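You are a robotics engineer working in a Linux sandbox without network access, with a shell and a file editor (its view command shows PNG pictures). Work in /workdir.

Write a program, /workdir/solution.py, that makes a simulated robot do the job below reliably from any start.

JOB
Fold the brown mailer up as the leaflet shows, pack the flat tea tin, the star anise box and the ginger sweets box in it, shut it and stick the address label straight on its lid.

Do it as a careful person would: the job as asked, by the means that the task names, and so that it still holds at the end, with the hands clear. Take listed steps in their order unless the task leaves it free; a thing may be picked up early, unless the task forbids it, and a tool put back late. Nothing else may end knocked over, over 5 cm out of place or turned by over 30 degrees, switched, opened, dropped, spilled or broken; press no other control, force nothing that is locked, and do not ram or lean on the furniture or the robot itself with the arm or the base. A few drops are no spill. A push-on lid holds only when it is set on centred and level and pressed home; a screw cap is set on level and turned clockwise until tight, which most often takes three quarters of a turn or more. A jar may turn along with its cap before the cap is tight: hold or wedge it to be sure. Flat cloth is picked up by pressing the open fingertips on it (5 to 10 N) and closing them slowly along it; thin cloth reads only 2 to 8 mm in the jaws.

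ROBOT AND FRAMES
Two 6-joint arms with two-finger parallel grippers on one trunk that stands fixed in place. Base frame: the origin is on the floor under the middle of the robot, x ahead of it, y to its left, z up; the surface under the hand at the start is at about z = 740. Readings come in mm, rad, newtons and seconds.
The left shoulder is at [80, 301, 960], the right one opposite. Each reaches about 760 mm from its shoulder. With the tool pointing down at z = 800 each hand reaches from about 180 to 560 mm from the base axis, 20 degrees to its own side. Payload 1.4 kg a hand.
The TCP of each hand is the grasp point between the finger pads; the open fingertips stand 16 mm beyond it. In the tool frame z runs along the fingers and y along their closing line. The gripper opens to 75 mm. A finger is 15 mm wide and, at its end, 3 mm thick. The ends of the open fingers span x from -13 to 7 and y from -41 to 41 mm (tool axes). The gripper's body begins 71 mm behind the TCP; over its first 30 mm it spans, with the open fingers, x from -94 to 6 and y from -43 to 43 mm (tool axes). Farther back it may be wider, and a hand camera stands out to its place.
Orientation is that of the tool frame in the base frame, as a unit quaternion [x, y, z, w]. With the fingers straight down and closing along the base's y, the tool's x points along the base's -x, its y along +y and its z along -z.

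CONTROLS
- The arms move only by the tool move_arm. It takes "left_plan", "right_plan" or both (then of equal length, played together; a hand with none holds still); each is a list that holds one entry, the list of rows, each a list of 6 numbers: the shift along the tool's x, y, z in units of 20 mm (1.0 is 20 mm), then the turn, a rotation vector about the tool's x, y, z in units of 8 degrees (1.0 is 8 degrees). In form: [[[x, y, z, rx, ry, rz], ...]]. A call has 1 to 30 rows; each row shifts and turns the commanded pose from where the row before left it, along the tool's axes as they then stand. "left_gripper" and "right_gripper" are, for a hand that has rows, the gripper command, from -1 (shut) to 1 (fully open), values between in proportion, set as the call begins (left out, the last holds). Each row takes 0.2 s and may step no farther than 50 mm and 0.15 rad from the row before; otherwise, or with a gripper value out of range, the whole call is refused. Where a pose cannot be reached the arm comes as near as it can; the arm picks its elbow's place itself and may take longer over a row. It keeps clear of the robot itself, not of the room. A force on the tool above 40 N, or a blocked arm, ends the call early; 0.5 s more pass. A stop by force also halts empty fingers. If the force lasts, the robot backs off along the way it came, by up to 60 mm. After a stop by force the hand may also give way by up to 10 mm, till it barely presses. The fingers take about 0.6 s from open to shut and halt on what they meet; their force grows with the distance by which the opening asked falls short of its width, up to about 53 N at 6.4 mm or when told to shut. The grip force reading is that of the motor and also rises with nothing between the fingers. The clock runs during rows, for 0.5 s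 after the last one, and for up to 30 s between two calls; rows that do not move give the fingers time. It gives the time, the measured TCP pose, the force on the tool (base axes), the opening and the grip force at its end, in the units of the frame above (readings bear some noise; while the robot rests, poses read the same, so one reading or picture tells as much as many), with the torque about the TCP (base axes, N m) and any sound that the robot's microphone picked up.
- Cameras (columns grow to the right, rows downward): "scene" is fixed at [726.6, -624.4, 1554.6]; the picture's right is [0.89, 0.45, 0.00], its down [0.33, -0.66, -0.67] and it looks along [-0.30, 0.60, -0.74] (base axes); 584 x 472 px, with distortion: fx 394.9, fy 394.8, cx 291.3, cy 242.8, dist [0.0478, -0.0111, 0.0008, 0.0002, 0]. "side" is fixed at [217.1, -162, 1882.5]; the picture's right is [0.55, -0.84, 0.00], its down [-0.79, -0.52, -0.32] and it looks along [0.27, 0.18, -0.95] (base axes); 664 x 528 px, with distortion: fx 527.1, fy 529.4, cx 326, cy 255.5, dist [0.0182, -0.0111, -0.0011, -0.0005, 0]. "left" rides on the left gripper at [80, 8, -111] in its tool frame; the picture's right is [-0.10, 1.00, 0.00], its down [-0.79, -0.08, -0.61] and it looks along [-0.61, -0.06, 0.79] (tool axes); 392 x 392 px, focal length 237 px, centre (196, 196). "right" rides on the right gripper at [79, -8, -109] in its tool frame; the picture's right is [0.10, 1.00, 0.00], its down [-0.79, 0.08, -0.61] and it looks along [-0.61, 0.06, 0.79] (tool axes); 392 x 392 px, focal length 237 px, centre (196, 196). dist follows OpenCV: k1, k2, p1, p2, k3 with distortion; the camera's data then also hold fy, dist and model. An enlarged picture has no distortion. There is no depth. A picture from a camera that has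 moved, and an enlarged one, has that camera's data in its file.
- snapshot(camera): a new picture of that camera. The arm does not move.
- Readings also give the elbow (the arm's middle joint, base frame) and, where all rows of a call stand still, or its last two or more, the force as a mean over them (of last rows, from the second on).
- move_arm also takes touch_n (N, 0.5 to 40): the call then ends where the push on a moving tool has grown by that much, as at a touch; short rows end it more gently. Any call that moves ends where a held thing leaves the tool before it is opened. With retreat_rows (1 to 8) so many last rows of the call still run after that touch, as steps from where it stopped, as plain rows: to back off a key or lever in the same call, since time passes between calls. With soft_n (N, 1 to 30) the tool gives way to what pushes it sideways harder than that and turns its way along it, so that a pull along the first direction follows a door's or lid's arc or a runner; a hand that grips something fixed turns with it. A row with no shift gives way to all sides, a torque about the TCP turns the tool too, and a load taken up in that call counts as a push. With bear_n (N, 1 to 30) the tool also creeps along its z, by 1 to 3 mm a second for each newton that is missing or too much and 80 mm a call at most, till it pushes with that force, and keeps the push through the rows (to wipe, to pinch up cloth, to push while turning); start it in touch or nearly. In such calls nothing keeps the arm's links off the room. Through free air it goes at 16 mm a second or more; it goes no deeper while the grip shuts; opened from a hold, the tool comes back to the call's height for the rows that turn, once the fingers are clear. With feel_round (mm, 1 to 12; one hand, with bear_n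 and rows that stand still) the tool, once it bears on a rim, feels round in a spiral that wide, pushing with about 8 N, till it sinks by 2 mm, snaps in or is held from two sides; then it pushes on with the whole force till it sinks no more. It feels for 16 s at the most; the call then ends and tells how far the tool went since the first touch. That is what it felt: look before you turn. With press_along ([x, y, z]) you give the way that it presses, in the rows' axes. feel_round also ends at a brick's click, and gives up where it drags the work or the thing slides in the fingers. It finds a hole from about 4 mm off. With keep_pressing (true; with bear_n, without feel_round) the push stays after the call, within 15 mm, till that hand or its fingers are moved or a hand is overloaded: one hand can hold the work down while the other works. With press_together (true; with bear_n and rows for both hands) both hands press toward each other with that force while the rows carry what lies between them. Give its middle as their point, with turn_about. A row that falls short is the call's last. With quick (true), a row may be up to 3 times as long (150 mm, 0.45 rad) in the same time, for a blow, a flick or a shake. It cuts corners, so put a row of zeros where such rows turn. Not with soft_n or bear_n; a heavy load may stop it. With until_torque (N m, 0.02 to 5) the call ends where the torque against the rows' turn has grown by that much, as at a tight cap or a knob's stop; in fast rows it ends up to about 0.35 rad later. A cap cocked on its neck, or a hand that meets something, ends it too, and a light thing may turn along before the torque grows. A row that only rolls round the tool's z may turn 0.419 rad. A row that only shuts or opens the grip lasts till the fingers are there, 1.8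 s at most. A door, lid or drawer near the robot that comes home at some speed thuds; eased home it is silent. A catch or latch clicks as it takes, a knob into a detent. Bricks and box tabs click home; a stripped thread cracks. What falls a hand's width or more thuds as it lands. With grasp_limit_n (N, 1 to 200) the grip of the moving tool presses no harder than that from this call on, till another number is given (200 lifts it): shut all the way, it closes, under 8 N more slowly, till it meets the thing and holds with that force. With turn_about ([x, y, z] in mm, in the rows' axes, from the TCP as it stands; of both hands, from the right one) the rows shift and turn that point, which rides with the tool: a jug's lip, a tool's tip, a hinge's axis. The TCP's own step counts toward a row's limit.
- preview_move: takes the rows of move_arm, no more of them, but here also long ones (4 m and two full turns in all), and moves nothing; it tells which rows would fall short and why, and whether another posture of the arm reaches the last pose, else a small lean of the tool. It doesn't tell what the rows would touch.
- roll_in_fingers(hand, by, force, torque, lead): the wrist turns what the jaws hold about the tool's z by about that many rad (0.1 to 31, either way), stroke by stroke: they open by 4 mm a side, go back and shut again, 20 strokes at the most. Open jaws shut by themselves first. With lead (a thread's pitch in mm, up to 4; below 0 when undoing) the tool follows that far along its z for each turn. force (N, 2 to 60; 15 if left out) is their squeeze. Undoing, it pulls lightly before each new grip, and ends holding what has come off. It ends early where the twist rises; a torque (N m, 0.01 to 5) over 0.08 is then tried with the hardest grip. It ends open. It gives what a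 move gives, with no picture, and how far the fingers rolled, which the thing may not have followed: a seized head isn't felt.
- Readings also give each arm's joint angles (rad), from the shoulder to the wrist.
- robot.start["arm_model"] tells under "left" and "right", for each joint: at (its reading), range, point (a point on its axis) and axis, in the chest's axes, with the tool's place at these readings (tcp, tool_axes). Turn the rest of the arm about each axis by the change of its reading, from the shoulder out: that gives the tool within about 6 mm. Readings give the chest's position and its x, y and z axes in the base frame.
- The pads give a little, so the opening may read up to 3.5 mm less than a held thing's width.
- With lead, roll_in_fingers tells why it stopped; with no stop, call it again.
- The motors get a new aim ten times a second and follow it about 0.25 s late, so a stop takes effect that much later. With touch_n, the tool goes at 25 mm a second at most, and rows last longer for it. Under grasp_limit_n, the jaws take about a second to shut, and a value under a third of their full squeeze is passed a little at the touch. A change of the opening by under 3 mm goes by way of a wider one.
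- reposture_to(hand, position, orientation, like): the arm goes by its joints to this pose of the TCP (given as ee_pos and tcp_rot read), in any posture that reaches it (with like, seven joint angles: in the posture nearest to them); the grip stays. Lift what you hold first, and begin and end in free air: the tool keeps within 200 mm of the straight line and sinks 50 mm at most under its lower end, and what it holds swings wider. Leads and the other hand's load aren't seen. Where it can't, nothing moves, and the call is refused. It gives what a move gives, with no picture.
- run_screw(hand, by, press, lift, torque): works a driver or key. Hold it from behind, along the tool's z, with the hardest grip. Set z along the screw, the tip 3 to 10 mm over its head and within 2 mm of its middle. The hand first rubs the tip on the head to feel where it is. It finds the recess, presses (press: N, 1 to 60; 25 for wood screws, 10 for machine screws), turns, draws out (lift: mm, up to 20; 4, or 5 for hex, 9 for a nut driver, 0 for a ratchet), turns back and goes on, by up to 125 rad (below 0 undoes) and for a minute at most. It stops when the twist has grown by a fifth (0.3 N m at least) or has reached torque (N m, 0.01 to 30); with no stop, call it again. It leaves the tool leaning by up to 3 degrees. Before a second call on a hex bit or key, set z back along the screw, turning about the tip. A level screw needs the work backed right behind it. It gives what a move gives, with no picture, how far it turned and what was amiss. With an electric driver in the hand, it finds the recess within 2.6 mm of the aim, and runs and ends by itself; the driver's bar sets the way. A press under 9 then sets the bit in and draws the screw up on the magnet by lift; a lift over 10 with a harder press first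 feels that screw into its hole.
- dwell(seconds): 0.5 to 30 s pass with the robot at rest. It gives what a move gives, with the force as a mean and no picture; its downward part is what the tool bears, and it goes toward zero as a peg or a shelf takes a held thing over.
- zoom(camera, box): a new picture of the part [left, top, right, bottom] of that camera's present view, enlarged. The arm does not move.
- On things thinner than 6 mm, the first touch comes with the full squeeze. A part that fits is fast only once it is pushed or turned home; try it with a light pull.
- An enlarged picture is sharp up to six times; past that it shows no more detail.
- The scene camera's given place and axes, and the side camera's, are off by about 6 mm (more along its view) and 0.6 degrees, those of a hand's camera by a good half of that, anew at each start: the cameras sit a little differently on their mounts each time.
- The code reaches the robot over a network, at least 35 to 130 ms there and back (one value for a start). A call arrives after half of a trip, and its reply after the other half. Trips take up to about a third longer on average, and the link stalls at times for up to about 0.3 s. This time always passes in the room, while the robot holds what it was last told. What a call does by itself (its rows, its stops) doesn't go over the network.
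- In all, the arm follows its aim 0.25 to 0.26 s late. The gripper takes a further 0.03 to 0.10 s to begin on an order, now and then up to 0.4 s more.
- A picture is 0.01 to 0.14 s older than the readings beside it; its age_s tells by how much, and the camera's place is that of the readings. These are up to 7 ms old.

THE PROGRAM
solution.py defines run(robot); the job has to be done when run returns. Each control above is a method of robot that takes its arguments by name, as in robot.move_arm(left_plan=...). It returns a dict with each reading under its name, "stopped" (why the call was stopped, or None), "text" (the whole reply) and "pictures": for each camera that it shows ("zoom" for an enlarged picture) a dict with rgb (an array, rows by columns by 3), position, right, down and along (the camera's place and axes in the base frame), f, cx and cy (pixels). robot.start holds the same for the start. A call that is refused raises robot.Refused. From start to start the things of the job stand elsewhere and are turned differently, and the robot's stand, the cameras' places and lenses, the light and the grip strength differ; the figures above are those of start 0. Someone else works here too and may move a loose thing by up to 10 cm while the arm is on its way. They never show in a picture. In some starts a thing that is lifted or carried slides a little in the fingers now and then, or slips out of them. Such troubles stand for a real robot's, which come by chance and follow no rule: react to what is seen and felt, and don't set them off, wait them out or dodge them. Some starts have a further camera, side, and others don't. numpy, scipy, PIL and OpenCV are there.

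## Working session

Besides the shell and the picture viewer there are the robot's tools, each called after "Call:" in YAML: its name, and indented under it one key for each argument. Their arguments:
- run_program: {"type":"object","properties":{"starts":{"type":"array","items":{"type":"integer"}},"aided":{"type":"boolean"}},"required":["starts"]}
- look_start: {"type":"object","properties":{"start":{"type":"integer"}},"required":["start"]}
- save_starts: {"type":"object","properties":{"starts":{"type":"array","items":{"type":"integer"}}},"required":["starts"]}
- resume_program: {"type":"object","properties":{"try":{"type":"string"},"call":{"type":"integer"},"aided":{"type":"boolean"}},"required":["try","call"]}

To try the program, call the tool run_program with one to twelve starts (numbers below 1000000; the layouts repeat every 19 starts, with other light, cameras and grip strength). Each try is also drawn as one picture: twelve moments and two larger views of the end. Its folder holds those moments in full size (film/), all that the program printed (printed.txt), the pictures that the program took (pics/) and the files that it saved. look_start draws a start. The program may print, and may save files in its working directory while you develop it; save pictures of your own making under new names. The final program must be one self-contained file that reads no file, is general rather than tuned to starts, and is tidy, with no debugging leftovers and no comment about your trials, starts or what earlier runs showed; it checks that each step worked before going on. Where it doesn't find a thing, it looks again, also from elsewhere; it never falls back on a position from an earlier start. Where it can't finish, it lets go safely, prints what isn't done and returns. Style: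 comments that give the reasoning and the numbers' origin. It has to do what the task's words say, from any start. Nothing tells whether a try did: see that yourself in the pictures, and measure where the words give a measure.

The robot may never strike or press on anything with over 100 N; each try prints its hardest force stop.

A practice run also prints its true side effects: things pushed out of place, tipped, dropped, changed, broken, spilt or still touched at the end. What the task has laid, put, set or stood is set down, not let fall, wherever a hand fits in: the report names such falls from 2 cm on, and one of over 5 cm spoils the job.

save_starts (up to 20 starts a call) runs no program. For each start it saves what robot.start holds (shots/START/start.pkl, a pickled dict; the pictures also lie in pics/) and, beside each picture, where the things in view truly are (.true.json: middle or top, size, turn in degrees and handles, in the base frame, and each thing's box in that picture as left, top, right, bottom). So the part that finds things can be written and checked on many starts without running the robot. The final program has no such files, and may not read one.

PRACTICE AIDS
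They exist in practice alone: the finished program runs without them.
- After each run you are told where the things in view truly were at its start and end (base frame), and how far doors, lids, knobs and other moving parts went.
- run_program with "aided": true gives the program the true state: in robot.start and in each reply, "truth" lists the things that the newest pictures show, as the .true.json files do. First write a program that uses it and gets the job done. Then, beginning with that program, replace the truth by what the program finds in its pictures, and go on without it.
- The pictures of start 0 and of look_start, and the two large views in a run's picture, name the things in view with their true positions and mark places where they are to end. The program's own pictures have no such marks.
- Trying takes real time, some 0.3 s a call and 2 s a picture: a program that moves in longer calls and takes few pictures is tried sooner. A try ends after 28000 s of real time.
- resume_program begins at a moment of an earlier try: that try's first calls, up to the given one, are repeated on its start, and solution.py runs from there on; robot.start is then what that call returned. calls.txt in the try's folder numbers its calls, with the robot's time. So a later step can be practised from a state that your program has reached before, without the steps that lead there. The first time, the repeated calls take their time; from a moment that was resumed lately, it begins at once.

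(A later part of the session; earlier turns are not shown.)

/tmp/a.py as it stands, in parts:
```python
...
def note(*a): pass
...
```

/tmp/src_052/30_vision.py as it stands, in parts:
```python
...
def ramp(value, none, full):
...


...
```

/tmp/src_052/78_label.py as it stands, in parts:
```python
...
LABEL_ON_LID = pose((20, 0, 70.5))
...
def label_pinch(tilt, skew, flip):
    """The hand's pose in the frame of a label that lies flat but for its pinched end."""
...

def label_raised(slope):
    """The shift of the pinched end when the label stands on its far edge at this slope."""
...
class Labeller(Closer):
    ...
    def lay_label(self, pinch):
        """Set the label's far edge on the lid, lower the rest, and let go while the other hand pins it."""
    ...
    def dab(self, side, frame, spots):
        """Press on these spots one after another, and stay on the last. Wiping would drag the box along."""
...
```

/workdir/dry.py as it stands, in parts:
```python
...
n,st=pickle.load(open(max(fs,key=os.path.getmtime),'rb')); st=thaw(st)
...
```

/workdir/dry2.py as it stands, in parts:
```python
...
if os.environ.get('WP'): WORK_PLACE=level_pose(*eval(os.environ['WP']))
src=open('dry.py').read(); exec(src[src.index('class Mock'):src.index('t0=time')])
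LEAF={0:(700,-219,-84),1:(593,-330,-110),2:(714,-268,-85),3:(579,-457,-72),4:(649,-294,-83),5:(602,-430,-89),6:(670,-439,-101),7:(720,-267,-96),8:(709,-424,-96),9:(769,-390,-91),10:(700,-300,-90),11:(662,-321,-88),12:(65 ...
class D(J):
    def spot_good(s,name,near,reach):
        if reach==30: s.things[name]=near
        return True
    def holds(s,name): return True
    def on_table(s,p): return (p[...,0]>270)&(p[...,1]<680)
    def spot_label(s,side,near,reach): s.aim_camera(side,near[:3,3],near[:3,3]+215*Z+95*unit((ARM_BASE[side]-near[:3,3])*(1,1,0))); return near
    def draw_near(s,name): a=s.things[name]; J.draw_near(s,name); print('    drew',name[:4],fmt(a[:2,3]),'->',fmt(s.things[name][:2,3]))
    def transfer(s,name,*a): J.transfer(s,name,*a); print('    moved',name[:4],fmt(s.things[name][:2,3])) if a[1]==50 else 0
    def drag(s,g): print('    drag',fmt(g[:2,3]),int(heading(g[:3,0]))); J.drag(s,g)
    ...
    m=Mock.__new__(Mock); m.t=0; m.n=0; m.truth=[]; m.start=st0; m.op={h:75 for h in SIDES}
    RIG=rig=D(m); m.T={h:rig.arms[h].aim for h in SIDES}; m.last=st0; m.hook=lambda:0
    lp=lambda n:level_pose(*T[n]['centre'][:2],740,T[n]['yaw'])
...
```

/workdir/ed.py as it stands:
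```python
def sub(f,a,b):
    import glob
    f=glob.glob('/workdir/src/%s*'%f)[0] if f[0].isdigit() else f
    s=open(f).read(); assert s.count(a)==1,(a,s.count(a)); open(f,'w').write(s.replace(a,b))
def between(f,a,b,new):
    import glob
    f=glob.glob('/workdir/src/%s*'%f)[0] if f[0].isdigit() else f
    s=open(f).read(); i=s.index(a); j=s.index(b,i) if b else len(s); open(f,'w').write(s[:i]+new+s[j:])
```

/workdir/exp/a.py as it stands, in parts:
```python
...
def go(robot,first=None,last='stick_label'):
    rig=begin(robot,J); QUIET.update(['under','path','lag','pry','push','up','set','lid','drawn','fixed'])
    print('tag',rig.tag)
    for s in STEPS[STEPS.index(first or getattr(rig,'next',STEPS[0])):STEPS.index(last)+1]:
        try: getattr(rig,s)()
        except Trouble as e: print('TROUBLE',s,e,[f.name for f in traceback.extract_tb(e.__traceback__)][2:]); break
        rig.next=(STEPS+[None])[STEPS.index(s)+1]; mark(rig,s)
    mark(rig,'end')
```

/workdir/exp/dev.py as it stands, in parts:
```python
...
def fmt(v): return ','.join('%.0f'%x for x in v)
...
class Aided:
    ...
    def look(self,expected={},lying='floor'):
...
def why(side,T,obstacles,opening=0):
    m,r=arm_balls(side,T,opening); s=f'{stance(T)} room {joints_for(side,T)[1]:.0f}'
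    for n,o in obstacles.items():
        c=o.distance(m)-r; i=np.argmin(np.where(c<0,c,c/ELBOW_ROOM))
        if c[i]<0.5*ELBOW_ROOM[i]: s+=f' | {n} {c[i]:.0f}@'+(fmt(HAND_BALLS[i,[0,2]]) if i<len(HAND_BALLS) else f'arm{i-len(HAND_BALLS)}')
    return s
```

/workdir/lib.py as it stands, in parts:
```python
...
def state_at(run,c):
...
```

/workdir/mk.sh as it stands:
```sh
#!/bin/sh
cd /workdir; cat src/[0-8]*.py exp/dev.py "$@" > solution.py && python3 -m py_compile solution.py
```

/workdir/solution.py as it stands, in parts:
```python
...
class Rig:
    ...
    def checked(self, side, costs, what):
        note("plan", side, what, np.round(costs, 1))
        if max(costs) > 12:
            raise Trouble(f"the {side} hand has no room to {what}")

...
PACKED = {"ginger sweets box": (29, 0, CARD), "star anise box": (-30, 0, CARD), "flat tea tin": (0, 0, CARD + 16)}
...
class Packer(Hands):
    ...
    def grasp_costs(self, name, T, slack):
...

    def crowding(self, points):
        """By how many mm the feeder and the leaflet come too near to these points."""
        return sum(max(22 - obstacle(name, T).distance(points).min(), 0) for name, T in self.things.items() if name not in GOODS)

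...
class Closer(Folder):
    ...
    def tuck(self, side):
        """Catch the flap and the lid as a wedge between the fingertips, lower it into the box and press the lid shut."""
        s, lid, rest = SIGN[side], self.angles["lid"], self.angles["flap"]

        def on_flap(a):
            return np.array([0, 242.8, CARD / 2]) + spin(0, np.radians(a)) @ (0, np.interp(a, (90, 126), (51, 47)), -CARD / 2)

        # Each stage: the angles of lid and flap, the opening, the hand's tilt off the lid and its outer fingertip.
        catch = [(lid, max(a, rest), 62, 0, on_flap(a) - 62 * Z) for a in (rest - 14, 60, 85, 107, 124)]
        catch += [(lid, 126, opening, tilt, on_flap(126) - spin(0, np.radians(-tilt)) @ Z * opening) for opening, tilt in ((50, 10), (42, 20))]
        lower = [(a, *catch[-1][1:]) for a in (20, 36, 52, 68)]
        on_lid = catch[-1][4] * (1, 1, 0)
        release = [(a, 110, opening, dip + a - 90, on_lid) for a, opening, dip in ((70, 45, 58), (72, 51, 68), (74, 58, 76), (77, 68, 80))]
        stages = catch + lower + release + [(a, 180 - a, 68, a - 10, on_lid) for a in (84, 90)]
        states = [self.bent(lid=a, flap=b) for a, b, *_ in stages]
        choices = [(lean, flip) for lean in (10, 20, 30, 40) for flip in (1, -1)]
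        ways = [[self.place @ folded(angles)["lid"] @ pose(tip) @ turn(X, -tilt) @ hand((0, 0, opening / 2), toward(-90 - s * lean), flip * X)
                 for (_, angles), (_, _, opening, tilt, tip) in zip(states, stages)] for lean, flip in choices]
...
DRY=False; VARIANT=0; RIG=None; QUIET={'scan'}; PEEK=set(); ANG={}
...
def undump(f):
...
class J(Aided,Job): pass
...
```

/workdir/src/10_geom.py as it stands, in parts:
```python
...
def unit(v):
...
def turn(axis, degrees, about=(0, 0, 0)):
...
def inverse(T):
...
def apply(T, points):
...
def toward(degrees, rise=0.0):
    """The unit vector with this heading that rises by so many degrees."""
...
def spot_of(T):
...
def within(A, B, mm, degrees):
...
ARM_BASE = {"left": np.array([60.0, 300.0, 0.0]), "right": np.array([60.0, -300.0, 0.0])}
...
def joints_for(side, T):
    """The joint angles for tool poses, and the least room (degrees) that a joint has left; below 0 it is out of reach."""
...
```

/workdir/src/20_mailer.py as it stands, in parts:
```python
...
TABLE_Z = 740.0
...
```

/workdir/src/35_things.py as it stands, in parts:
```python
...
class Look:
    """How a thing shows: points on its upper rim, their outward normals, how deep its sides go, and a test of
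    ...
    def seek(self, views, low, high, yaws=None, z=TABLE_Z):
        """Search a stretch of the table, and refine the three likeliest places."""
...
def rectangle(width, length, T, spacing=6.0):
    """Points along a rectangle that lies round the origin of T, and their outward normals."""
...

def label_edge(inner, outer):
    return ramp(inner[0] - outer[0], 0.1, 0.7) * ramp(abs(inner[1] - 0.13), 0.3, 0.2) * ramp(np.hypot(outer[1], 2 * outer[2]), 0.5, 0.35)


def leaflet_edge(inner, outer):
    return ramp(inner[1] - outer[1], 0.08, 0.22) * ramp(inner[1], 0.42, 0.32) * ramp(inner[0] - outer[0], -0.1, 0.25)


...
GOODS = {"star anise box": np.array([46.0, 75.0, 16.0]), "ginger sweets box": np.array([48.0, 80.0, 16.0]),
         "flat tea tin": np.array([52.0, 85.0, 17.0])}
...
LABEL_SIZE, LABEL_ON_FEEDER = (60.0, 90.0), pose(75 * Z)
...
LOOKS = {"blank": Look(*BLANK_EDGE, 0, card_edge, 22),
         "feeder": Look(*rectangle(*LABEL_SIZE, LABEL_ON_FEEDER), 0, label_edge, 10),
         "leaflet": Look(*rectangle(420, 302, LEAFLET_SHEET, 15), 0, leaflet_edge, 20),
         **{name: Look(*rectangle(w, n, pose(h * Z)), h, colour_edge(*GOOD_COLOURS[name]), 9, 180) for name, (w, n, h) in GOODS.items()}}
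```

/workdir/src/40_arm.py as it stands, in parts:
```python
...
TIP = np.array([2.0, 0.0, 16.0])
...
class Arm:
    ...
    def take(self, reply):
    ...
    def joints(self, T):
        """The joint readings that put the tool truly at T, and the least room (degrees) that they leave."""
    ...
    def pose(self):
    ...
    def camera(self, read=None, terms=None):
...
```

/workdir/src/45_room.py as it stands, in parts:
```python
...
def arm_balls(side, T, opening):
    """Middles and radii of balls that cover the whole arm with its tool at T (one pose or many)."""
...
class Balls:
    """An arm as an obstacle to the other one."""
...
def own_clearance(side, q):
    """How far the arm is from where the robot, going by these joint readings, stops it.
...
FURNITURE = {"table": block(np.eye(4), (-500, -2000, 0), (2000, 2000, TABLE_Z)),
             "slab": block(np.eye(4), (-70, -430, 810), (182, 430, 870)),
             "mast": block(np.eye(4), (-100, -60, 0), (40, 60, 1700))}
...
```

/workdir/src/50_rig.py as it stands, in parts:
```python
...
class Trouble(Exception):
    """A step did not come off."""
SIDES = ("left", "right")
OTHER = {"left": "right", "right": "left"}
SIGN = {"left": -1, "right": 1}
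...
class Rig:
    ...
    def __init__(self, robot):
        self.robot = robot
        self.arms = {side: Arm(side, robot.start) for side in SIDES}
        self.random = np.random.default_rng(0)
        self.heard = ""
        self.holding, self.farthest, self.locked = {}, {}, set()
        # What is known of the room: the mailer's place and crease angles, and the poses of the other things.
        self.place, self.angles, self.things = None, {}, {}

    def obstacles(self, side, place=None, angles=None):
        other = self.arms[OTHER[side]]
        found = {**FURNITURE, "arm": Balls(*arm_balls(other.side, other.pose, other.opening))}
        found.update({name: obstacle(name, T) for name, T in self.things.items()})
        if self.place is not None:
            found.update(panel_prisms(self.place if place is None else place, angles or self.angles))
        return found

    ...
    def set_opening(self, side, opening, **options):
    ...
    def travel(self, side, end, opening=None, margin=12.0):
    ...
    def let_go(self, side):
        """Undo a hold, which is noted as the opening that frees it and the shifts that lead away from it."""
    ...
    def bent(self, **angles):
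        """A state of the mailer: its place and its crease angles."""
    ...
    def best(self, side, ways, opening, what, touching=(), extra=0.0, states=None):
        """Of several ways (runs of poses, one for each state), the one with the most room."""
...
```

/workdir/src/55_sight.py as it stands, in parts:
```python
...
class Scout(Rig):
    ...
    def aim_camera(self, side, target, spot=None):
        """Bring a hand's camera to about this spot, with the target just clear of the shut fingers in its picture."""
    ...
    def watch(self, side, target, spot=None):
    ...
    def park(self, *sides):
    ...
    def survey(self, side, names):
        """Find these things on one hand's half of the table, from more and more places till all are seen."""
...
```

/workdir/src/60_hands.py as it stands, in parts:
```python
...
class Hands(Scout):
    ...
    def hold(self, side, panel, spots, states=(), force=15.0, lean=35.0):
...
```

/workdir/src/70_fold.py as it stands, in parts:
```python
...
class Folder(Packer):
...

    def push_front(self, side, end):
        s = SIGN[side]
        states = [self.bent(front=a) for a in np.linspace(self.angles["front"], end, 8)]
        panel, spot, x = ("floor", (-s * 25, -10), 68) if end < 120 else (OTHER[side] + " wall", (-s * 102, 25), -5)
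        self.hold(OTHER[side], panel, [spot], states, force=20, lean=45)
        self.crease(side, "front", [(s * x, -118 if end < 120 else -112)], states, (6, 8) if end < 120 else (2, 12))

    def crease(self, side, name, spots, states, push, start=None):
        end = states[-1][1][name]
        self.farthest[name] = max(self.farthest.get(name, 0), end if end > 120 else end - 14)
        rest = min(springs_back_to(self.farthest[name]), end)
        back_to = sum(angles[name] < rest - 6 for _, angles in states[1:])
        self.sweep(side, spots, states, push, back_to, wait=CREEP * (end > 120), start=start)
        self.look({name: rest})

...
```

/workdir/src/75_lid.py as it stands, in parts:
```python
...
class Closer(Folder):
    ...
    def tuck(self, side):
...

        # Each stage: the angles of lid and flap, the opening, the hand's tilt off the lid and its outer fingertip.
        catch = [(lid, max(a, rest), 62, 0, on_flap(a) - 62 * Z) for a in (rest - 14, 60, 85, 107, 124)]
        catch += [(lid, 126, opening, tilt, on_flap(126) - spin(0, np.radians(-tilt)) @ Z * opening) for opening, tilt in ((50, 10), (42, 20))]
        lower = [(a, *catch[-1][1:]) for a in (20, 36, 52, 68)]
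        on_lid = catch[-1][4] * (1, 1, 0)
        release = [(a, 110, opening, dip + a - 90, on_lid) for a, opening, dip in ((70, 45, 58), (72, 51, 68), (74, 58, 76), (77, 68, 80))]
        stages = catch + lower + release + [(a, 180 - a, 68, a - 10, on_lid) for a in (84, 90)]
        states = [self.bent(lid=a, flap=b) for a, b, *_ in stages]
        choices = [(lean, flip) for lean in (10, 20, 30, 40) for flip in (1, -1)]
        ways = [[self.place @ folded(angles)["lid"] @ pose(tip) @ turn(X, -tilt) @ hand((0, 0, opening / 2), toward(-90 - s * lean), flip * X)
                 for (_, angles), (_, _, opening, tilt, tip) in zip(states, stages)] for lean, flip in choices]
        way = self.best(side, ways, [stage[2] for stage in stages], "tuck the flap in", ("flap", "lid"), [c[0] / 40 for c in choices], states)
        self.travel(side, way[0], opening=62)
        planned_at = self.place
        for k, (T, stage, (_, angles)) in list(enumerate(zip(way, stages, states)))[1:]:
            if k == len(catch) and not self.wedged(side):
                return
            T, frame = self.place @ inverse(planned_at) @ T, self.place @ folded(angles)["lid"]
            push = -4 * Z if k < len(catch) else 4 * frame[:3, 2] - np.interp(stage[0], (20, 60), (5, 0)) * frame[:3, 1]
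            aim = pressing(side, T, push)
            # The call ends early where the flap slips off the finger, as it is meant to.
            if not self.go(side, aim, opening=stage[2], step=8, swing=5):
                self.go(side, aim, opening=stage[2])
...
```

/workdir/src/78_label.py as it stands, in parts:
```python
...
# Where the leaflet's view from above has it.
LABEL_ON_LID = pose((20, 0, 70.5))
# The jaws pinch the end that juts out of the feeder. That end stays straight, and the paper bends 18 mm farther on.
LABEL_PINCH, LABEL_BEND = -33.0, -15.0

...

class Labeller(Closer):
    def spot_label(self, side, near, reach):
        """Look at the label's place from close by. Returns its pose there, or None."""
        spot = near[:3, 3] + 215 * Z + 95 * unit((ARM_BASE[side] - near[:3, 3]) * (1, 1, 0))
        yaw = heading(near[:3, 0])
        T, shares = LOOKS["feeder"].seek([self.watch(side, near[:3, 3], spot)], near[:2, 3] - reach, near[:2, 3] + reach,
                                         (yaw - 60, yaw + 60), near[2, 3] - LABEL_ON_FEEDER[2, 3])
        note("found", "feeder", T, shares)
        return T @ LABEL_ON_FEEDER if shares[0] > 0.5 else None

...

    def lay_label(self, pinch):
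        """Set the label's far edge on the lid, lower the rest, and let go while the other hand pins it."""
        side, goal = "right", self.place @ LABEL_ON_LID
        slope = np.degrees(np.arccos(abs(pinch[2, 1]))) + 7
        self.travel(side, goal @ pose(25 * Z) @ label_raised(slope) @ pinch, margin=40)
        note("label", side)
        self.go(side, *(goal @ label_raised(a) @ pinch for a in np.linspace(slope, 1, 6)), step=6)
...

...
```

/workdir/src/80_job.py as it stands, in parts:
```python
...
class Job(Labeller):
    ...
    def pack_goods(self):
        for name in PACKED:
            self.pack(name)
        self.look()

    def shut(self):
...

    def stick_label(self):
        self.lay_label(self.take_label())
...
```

```bash
cd /workdir; cat > /tmp/e.py <<'E'
from ed import *
sub('35','''def leaflet_edge(''','''def paper_edge(inner, outer):
    return ramp(inner[0] - outer[0], 0.05, 0.25) * ramp(abs(inner[1] - 0.15), 0.27, 0.17) * ramp(abs(outer[1] - inner[1]), 0.06, 0.16)


def leaflet_edge(''')
sub('35','''         "leaflet": Look''','''         "label": Look(*rectangle(*LABEL_SIZE, np.eye(4)), 0, paper_edge, 8),
         "leaflet": Look''')
sub('35','def label_edge','def feeder_edge'); sub('35','0, label_edge','0, feeder_edge')
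sub('78','''class Labeller(Closer):
''','''def label_slope(pinch):
    """The label hangs 7 degrees steeper than the jaws."""
    return np.degrees(np.arccos(abs(pinch[2, 1]))) + 7


class Labeller(Closer):
''')
between('78','    def spot_label','    def lay_label','''    def spot_feeder(self):
        """Look at the feeder from close by, and tell whether the label is on it."""
        side, near = "right", self.things["feeder"] @ LABEL_ON_FEEDER
        view = self.watch(side, near[:3, 3], near[:3, 3] + 215 * Z + 95 * unit((ARM_BASE[side] - near[:3, 3]) * (1, 1, 0)))
        *spot, yaw = spot_of(near)
        T, shares = LOOKS["feeder"].seek([view], np.add(spot, -110), np.add(spot, 110), (yaw - 60, yaw + 60))
        note("found", "feeder", T, shares)
        if shares[0] > 0.5:
            self.things["feeder"] = T
        return shares[0] > 0.5

    def label_offset(self, expected):
        """How the label lies off its expected pose, within its plane, as the left hand sees it; None if it doesn't."""
        view = self.watch("left", expected[:3, 3], expected[:3, 3] + (-10, 60, 230))
        note("views", "label", [view])
        view.camera = pose(TABLE_Z * Z) @ inverse(expected) @ view.camera
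        T, shares = LOOKS["label"].seek([view], (-32, -32), (32, 32), (-45, 46))
        note("label at", spot_of(T), shares * 100)
        return pose(-TABLE_Z * Z) @ T if shares[0] > 0.4 else None

    def peel_label(self):
        """Peel the label off the feeder. Returns the hand's pose in its frame for laying it."""
        side, label, goal = "right", self.things["feeder"] @ LABEL_ON_FEEDER, self.place @ LABEL_ON_LID
        # The lower finger goes under the jutting end and raises it to the hand's tilt; only then do the jaws shut.
        openings = (32, 32, 24, 8, 0, 0, 0, 0)

        def way(take, lay, *grasp):
            T, upper, pinch = label_pinch(take, *grasp), toward(90, 90 - take), label_pinch(lay, *grasp)
            tip = apply(T, TIP)
            lower = [(0, -57, -7), (0, -33, -7), tip - 5 * Z, tip, tip + Z]
            poses = [label @ pose(at + opening / 2 * upper - tip) @ T for at, opening in zip(lower, openings)]
            return poses + [label @ pose((0, 22, 75)) @ T, goal @ HOVER @ label_raised(label_slope(pinch)) @ pinch, goal @ pinch]

        choices = list(itertools.product((40, 48, 56, 64), (22, 31, 40), range(-24, 57, 8), (1, -1)))
        poses = self.best(side, [way(*choice) for choice in choices], openings, "take the label", ["lid", "feeder"],
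                          [(skew / 60) ** 2 + (take - lay) / 80 for take, lay, skew, _ in choices])
        self.travel(side, poses[0], opening=openings[0], margin=25)
        for T, opening in zip(poses[1:5], openings[1:]):
            self.go(side, T, opening=opening, step=7, grasp_limit_n=200)
        self.go(side, *(pose(z * Z + z * z / 250 * label[:3, 1]) @ poses[4] for z in (10, 25, 45)), poses[5], step=6)
        note("label", side)
        return inverse(goal) @ poses[-1]

    def stick_label(self):
        for attempt in range(4):
            if self.spot_feeder():
                pinch = self.peel_label()
            elif attempt == 0:
                self.survey("right", ["feeder"])
                self.spot_feeder()
                pinch = self.peel_label()
            goal, slope = self.place @ LABEL_ON_LID, label_slope(pinch)
            self.travel("right", goal @ HOVER @ label_raised(slope) @ pinch, margin=40)
            offset = self.label_offset(goal @ HOVER @ turn(X, -slope, LABEL_SIZE[1] / 2 * Y))
            if offset is not None:
                break
        else:
            raise Trouble("the label is not in the fingers")
        self.lay_label(goal, inverse(offset), pinch)
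        self.look()
        offset = self.label_offset(self.place @ LABEL_ON_LID)
        self.park("left")
        if offset is None or not within(offset, np.eye(4), 15, 8):
            raise Trouble("the label does not lie straight on the lid")

''')
between('78','    def lay_label','    def dab','''    def lay_label(self, goal, correction, pinch):
        """Set the label's far edge on the lid, lower the rest, and let go while the other hand pins it."""
        side, aim = "right", goal @ correction
        self.go(side, *(aim @ label_raised(a) @ pinch for a in np.linspace(label_slope(pinch), 1, 6)), step=6)
        note("label", side)
        self.dab(OTHER[side], goal, [(0, 32), (0, 12), (0, -6)])
        self.go(side, aim @ pose(-4 * Y) @ pinch, opening=9)
        self.go(side, aim @ pose((0, -20, -4)) @ pinch, aim @ pose((0, -45, 5)) @ pinch, step=6)
        self.park(side)
        self.dab(OTHER[side], goal, [(x, y) for y in (-22, -38, 0, 20, 38) for x in (0, -21, 21)])
        self.let_go(OTHER[side])

''')
sub('78','''        self.go(side, *(aim @ label_raised(a)''','''        self.go(side, aim @ HOVER @ label_raised(label_slope(pinch)) @ pinch)
        self.go(side, *(aim @ label_raised(a)''')
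sub('78','''LABEL_ON_LID = pose((20, 0, 70.5))
''','''LABEL_ON_LID = pose((20, 0, 70.5))
HOVER = pose(25 * Z)
''')
between('80','    def stick_label',None,'''    def give_up(self):
        """Set down what is carried, let go of the mailer and get the hands clear."""
        for side, arm in self.arms.items():
            try:
                if side == "left" and self.carrying:
                    self.go(side, pose((TABLE_Z - apply(arm.pose, TIP)[2]) * Z) @ arm.pose, step=8, touch_n=8)
                    self.go(side, pose(4 * Z) @ arm.goal, opening=arm.opening + 10)
                self.park(side)
            except (Trouble, self.robot.Refused) as trouble:
                print(f"The {side} hand stays where it is: {trouble}.")


def run(robot):
    job = Job(robot)
    steps = {"finding the things": [job.get_bearings],
             "folding the mailer up": [job.lay_out, job.raise_walls, job.turn_ears_in, job.fold_left, job.fold_right],
             "packing it": [job.pack_goods], "shutting it": [job.shut], "sticking the label on": [job.stick_label]}
    try:
        for name in list(steps):
            for step in steps[name]:
                step()
            del steps[name]
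    except (Trouble, robot.Refused) as trouble:
        job.give_up()
        print(f"Stopped, as {trouble}. Not done: {', '.join(steps)}.")
''')
sub('50','''self.holding, self.farthest, self.locked = {}, {}, set()''','''self.holding, self.farthest, self.locked, self.carrying = {}, {}, set(), False''')
between('65','    def transfer','    def crowding','''    def in_box(self, name):
        return bool(self.locked) and all(abs(spot_of(inverse(self.place) @ self.things[name])[:2]) < (65, 40))

    def transfer(self, name, goals, rise):
        """Take a good to whichever of these poses suits the arm best, coming down on it from rise mm above."""
        side = "left"
        for _ in range(6):
            goal, grasp = self.take(name, goals)
            there = goal @ grasp
            del self.things[name]
            self.carrying = True
            self.go(side, pose(20 * Z) @ self.arms[side].goal)
            if self.holds(name):
                self.travel(side, pose(rise * Z) @ there, margin=30)
            if self.holds(name):
                self.go(side, pose(10 * Z) @ there, pose(4 * Z) @ there, pose(-Z) @ there, step=14)
                self.set_opening(side, GOODS[name][0] + 7, grasp_limit_n=200)
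                note("set", side)
                self.go(side, pose(rise * Z) @ there)
            self.carrying = False
            if not self.spot_good(name, goal, 54):
                self.survey(side, [name])
            if within(self.things[name], goal, 11, 14) or self.in_box(name) and self.grasp_costs(name, self.things[name], 18).min() > 6:
                return
        raise Trouble(f"the {name} did not get to its place")

    def pack(self, name):
        self.transfer(name, [self.place @ pose(PACKED[name])], 100 - PACKED[name][2])
        self.look()

''')
sub('80','''            self.pack(name)
        self.look()
''','''            self.pack(name)
''')
sub('dry2.py','reach==30','reach==54')
between('dry2.py','    def spot_label','    def draw_near','''    def spot_feeder(s): near=s.things['feeder']@LABEL_ON_FEEDER; s.aim_camera('right',near[:3,3],near[:3,3]+215*Z+95*unit((ARM_BASE['right']-near[:3,3])*(1,1,0))); return True
    def label_offset(s,e): s.aim_camera('left',e[:3,3],e[:3,3]+(-10,60,230)); print('    cam',fmt(s.arms['left'].camera()[:3,3]-e[:3,3])); return np.eye(4)
''')
sub('dry2.py',"m.T={h:rig.arms[h].aim","CAL=[('52:39',85),('52:41',168),('52:45',163),('52:47',170),('52:50',155),('52:56',221),('52:49',133)]; cal=state_at(*CAL[i%7])['arms']; [setattr(rig.arms[h],'terms',cal[h].terms) for h in SIDES]; m.T={h:rig.arms[h].aim")
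sub('dry2.py',"src=open('dry.py')","exec(open('lib.py').read().split('\\n',2)[2])\nsrc=open('dry.py')")
E
PYTHONPATH=. python3 /tmp/e.py && ./mk.sh exp/a.py && (export OMP_NUM_THREADS=1; V=1 python3 dry2.py lay_out stick_label 3 > /tmp/o1 2>&1 & python3 dry2.py lay_out stick_label 0 > /tmp/o2 2>&1; wait; grep -a 'WHY\|cost\|TROU\|Error\|cam\|calls' /tmp/o1 | sed 's/.*WHY/WHY/' ; cat /tmp/o2| cut -c1-200)
```

```text
WHY -69/10/105 room -17 | table 4@-8,-80 | flat tea tin 4@-32,-80 | lid 3@1,-16 | flap 2@2,-6
    l fold the flap cost max 4.1 at 0, mean 2.3
    l fold the flap cost max 1.6 at 1, mean 0.6
WHY 0/66/-90 room 32 | table 0@4,14 | front 1@2,-6
    l fold the front cost max 8.0 at 0, mean 1.2
    l hold the front wall cost max 1.6 at 0, mean 1.6
    r hold the front wall cost max 2.1 at 3, mean 1.9
    l set the ginger sweets box down cost max 2.4 at 0, mean 2.4
    l set the star anise box down cost max 3.0 at 0, mean 3.0
    l hold the front wall cost max 1.6 at 0, mean 1.6
WHY -39/31/60 room 11 | front -12@-55,-54 | lid -2@-3,14 | flap -2@-3,14 | left front ear -10@-55,-54 | left wall -8@-55,-54 | left rim -11@-55,-54 | left liner -10@-55,-54 | left wing -1@-52,-41
    l tuck the flap in cost max 84.8 at 10, mean 23.3
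    TROUBLE the left hand has no room to tuck the flap in ['shut', 'ensure', 'close_lid', 'tuck', 'best', 'checked']
    249 calls 709 s cpu 58
== layout 0 465,142 118.0
    moved star 340,460
    moved ging 600,440
    drag 426,212 150
    drag 408,225 -177
    drag 390,217 -145
    drag 384,194 -113
    drag 426,122 -81
    l fold the flap cost max 3.4 at 0, mean 2.5
    l fold the flap cost max 2.7 at 1, mean 0.8
    l fold the front cost max 5.0 at 0, mean 0.8
    l hold the front wall cost max 1.6 at 0, mean 1.6
    r hold the front wall cost max 2.1 at 3, mean 2.0
    l set the ginger sweets box down cost max 2.4 at 0, mean 2.4
    l set the star anise box down cost max 3.0 at 0, mean 3.0
    l hold the front wall cost max 1.6 at 0, mean 1.6
    l tuck the flap in cost max 49.6 at 16, mean 16.9
    TROUBLE the left hand has no room to tuck the flap in ['shut', 'ensure', 'close_lid', 'tuck', 'best', 'checked']
    283 calls 795 s cpu 52
```

```bash
cd /workdir; cat > /tmp/e.py <<'E'
from ed import *
between('50','    def obstacles','        found.update({name: obstacle','''    def obstacles(self, side, place=None, angles=None, alone=False):
        found, other = dict(FURNITURE), self.arms[OTHER[side]]
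        if not alone:
            found["arm"] = Balls(*arm_balls(other.side, other.pose, other.opening))
''')
sub('75','states = [self.bent(lid=a, flap=b) for a, b, *_ in stages]','states = [(*self.bent(lid=a, flap=b), k >= len(catch)) for k, (a, b, *_) in enumerate(stages)]')
sub('75','for (_, angles), (_, _, opening, tilt, tip) in zip(states, stages)','for (_, angles, _), (_, _, opening, tilt, tip) in zip(states, stages)')
sub('75','for k, (T, stage, (_, angles)) in','for k, (T, stage, (_, angles, _)) in')
between('70','    def push_front','    def crease','''    def push_front(self, side, end):
        s = SIGN[side]
        states = [self.bent(front=a) for a in np.linspace(self.angles["front"], end, 8)]
        if end < 120:
            self.hold(OTHER[side], "floor", [(-s * 25, -10)], states, force=20, lean=45)
            self.crease(side, "front", [(s * 68, y) for y in (-123, -120, -118)], states, (6, 8))
        else:
            self.hold(OTHER[side], OTHER[side] + " wall", [(-s * 102, 25)], states, force=20, lean=45)
            self.crease(side, "front", [(-s * 5, -112)], states, (2, 12))

''')
E
PYTHONPATH=. python3 /tmp/e.py && ./mk.sh exp/a.py && (export OMP_NUM_THREADS=1; python3 dry2.py raise_walls stick_label 3 1 2 > /tmp/o1 2>&1 & python3 dry2.py raise_walls stick_label 0 4 5 > /tmp/o2 2>&1; wait; cat /tmp/o1 /tmp/o2| grep -v 'hold the front wall\|set the' | cut -c1-200)
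```

```text
== layout 3 412,105 -121.0
    l fold the flap cost max 3.0 at 0, mean 1.9
    l fold the front cost max 2.3 at 0, mean 0.5
    cam -47,99,177
    cam -9,54,176
    259 calls 755 s cpu 46
== layout 1 412,105 -105.0
    l fold the flap cost max 3.4 at 0, mean 1.9
    l tuck the flap in cost max 9.2 at 6, mean 0.7
    r take the label cost max 11.8 at 0, mean 1.7
    cam -49,103,179
    cam 30,58,179
    258 calls 748 s cpu 41
== layout 2 412,105 -91.0
    l fold the flap cost max 2.8 at 0, mean 1.7
    r fold the right liner cost max 1.9 at 0, mean 0.3
    cam -48,97,175
    cam 26,55,174
    258 calls 741 s cpu 50
== layout 0 412,105 118.0
    l fold the flap cost max 3.4 at 0, mean 1.9
    l tuck the flap in cost max 9.2 at 6, mean 0.7
    cam -49,103,179
    cam 30,58,179
    258 calls 746 s cpu 42
== layout 4 412,105 -82.0
    l fold the flap cost max 3.4 at 0, mean 1.9
    r fold the right liner cost max 1.7 at 0, mean 0.4
    cam -53,107,183
    cam 29,63,183
    256 calls 736 s cpu 41
== layout 5 412,105 -101.0
    l fold the flap cost max 3.1 at 0, mean 1.8
    r fold the right liner cost max 2.1 at 0, mean 0.4
    cam -53,107,183
    cam -12,62,184
    257 calls 738 s cpu 61
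```

```bash
cd /workdir; python3 - <<'E'
s=open('dry2.py').read()
s=s.replace("    QUIET.update","    if sys.argv[1]=='shut': rig.angles={n:0. if n.split()[-1] in('lid','flap','wing') else 90. for n in rig.angles}\n    QUIET.update",1)
open('dry2.py','w').write(s)
s=open('exp/dev.py').read()
s=s.replace("room {joints_for(side,T)[1]:.0f}'","room {RIG.arms[side].joints(T)[1]:.0f} q {fmt(np.degrees(RIG.arms[side].joints(T)[0]))} own {own_clearance(side,RIG.arms[side].joints(T)[0]):.0f}'")
open('exp/dev.py','w').write(s)
E
./mk.sh exp/a.py; export OMP_NUM_THREADS=1; V=1 python3 dry2.py shut shut 1 > /tmp/o1 2>&1 & V=1 python3 dry2.py stick_label stick_label $(seq 0 18) > /tmp/o2 2>&1; wait; grep -ah 'WHY\|cost\|TROU\|Error\|layout' /tmp/o1 /tmp/o2 | sed 's/.*WHY/WHY/' | cut -c1-200
```

```text
== layout 1 412,105 -105.0
    l hold the front wall cost max 1.6 at 0, mean 1.6
WHY -108/44/144 room 5 q -11,51,56,83,-45,-64 own 95 | lid -2@4,14 | flap -1@4,14
    l tuck the flap in cost max 9.2 at 6, mean 0.7
== layout 0 412,105 118.0
== layout 1 412,105 -105.0
WHY 14/63/106 room 5 q -18,-39,169,25,15,102 own 17 | slab 5@-8,-80
    r take the label cost max 11.8 at 0, mean 1.7
== layout 2 412,105 -91.0
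== layout 3 412,105 -121.0
== layout 4 412,105 -82.0
== layout 5 412,105 -101.0
== layout 6 412,105 -89.0
WHY 26/21/-84 room 8 q 52,42,139,-69,-25,-110 own 20 | slab 7@arm11 | front 4@-37,-28 | lid 2@-27,-16 | flap 4@-27,-16 | right front ear 4@-52,-41 | right wall 3@-52,-41 | right liner 6@-52,-41
    r take the label cost max 8.5 at 7, mean 1.1
== layout 7 412,105 -120.0
== layout 8 412,105 -116.0
== layout 9 412,105 -52.0
    r take the label cost max 2.0 at 7, mean 0.3
== layout 10 412,105 -109.0
== layout 11 412,105 -118.0
== layout 12 412,105 -97.0
== layout 13 412,105 -56.0
== layout 14 412,105 -54.0
WHY 26/21/-84 room 8 q 56,42,138,-67,-27,-110 own 16 | slab 7@arm11 | front 4@-37,-28 | lid 2@-27,-16 | flap 4@-27,-16 | right front ear 4@-52,-41 | right wall 3@-52,-41 | right liner 6@-52,-41
    r take the label cost max 8.5 at 7, mean 1.1
== layout 15 412,105 -132.0
== layout 16 412,105 -116.0
    r take the label cost max 2.0 at 7, mean 0.4
== layout 17 412,105 -107.0
== layout 18 412,105 164.0
```

```bash
cd /workdir; cat > /tmp/e.py <<'E'
from ed import *
sub('50','if max(costs) > 12:','if max(costs) > 30:')
sub('75','catch += [(lid, 126,','catch += [(max(lid, tilt / 2), 126,')
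sub('78','(22, 31, 40), range(-24, 57, 8)','(22, 31, 40, 48), range(-24, 65, 8)')
sub('78','(take - lay) / 80 for','abs(take - lay) / 80 + (lay > 40) for')
E
PYTHONPATH=. python3 /tmp/e.py && ./mk.sh exp/a.py; cat > /tmp/a.py <<'E'
exec(open('solution.py').read()); exec(open('lib.py').read().split('\n',2)[2]); DRY=False
def dump(*a,**k): pass
for f,st in (('231738-1048_0550',('52:41',551)),('231737-3252_0160',('52:41',551)),('231737-1446_0550',('52:41',551)),('231737-8606_0571',('52:39',572))):
    d=undump(f'looks/{f}_look.pkl'); rig=J.__new__(J); S=state_at(*st); rig.__dict__.update(S); RIG=rig
    class R: n=0; last=S['last_reply']
    rig.robot=R; rig.park=lambda *a:0; V=dict(zip([*SIDES,*rig.fixed],d['views'])); rig.holding={}
    def hv(s,*a): R.fresh.update({t['name']:t for t in R.last['truth']}); return V[s]
    rig.hand_view=rig.fixed_view=rig.watch=hv
    rig.place,rig.angles=d['prior']; t=time.time()
    try: rig.look(d['expected'])
    except Trouble as e: print(e)
    print(' truth',spot_of(d['place']),{n:d['angles'][n] for n in d['expected']},time.time()-t)
rig.label_offset(rig.place@LABEL_ON_LID)
E
python3 /tmp/a.py | cut -c1-150
```

```text
#0 look <modul: 397,115,-86 sh 1 ERR 15,138,-20 back=105 lid=73/35 flap=21/40
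#0 look <modul: 265,74,-66 sh 44 lid=33 flap=44/40 LFear=83 LBear=83
#0 look <modul: 265,73,-66 sh 47 lid=34 flap=44/40 LFear=85 LBear=83
#0 look <modul: 264,74,-66 sh 52 lid=40/35 flap=35/40 RBear=83/90 LFear=85 LBear=85
 truth [264.9  73.4 -66.1] {'lid': 34.8, 'flap': 40.0} 40.02811813354492
#0 look <modul: 428,84,-84 sh 12 ERR 56,154,-18 lid=-0/35 flap=-6/40 RFear=4/90 RBear=1/90 Rwall=1/90 Rrim=-0/80 Rliner=-0/99 Rwing=2/88 Lrim=-0/81 Lw
#0 look <modul: 408,147,-102 sh 88 ERR -9,161,-36 lid=-0/35 flap=0/40 RFear=-0/90 RBear=-0/90 Rwall=-0/90 Rrim=0/80 Rliner=0/99 Rwing=0/88 Lrim=-0/81 
 truth [ 408.   146.4 -102.2] {} 2.2534255981445312
#0 look <modul: 451,111,-81 sh 72 ERR 41,185,-15 lid=57/35 flap=37 RFear=85/90 LFear=84 LBear=85
 truth [451.7 110.3 -81.2] {'lid': 56.2, 'flap': 37.8} 6.267884254455566
#0 look <modul: 408,108,-82 sh 76 RFear=84/90 LFear=83/90 LBear=85/90
 truth [408.1 109.2 -82.1] {} 1.680859088897705
    label at [ 1.3 -2.1 -1.3] [94.9]
```

```bash
cd /workdir && ls && wc -l src/*.py exp/dev.py exp/a.py && cat mk.sh && ls runs | tail -20
```

```text
__pycache__
dry.py
dry2.py
ed.py
exp
lib.py
looks
looks_old
mk.sh
mont.py
old
pics
runs
sheet.py
shots
solution.py
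src
st.py
start0
state
state_old
tr.py
tt.py
v
zs.sh
    10 src/00_head.py
   126 src/10_geom.py
    81 src/20_mailer.py
   108 src/30_vision.py
   107 src/35_things.py
   108 src/40_arm.py
   135 src/45_room.py
   149 src/47_track.py
   195 src/50_rig.py
   187 src/55_sight.py
   167 src/60_hands.py
   173 src/65_goods.py
   194 src/70_fold.py
    77 src/75_lid.py
   122 src/78_label.py
   111 src/80_job.py
   159 exp/dev.py
    17 exp/a.py
  2226 total
#!/bin/sh
cd /workdir; cat src/[0-8]*.py exp/dev.py "$@" > solution.py && python3 -m py_compile solution.py
048_start47
048_start50
048_start54
048_start56
049_start39
049_start41
049_start45
049_start47
049_start49
049_start50
049_start54
049_start56
050_start50
052_start39
052_start41
052_start45
052_start47
052_start49
052_start50
052_start56
```

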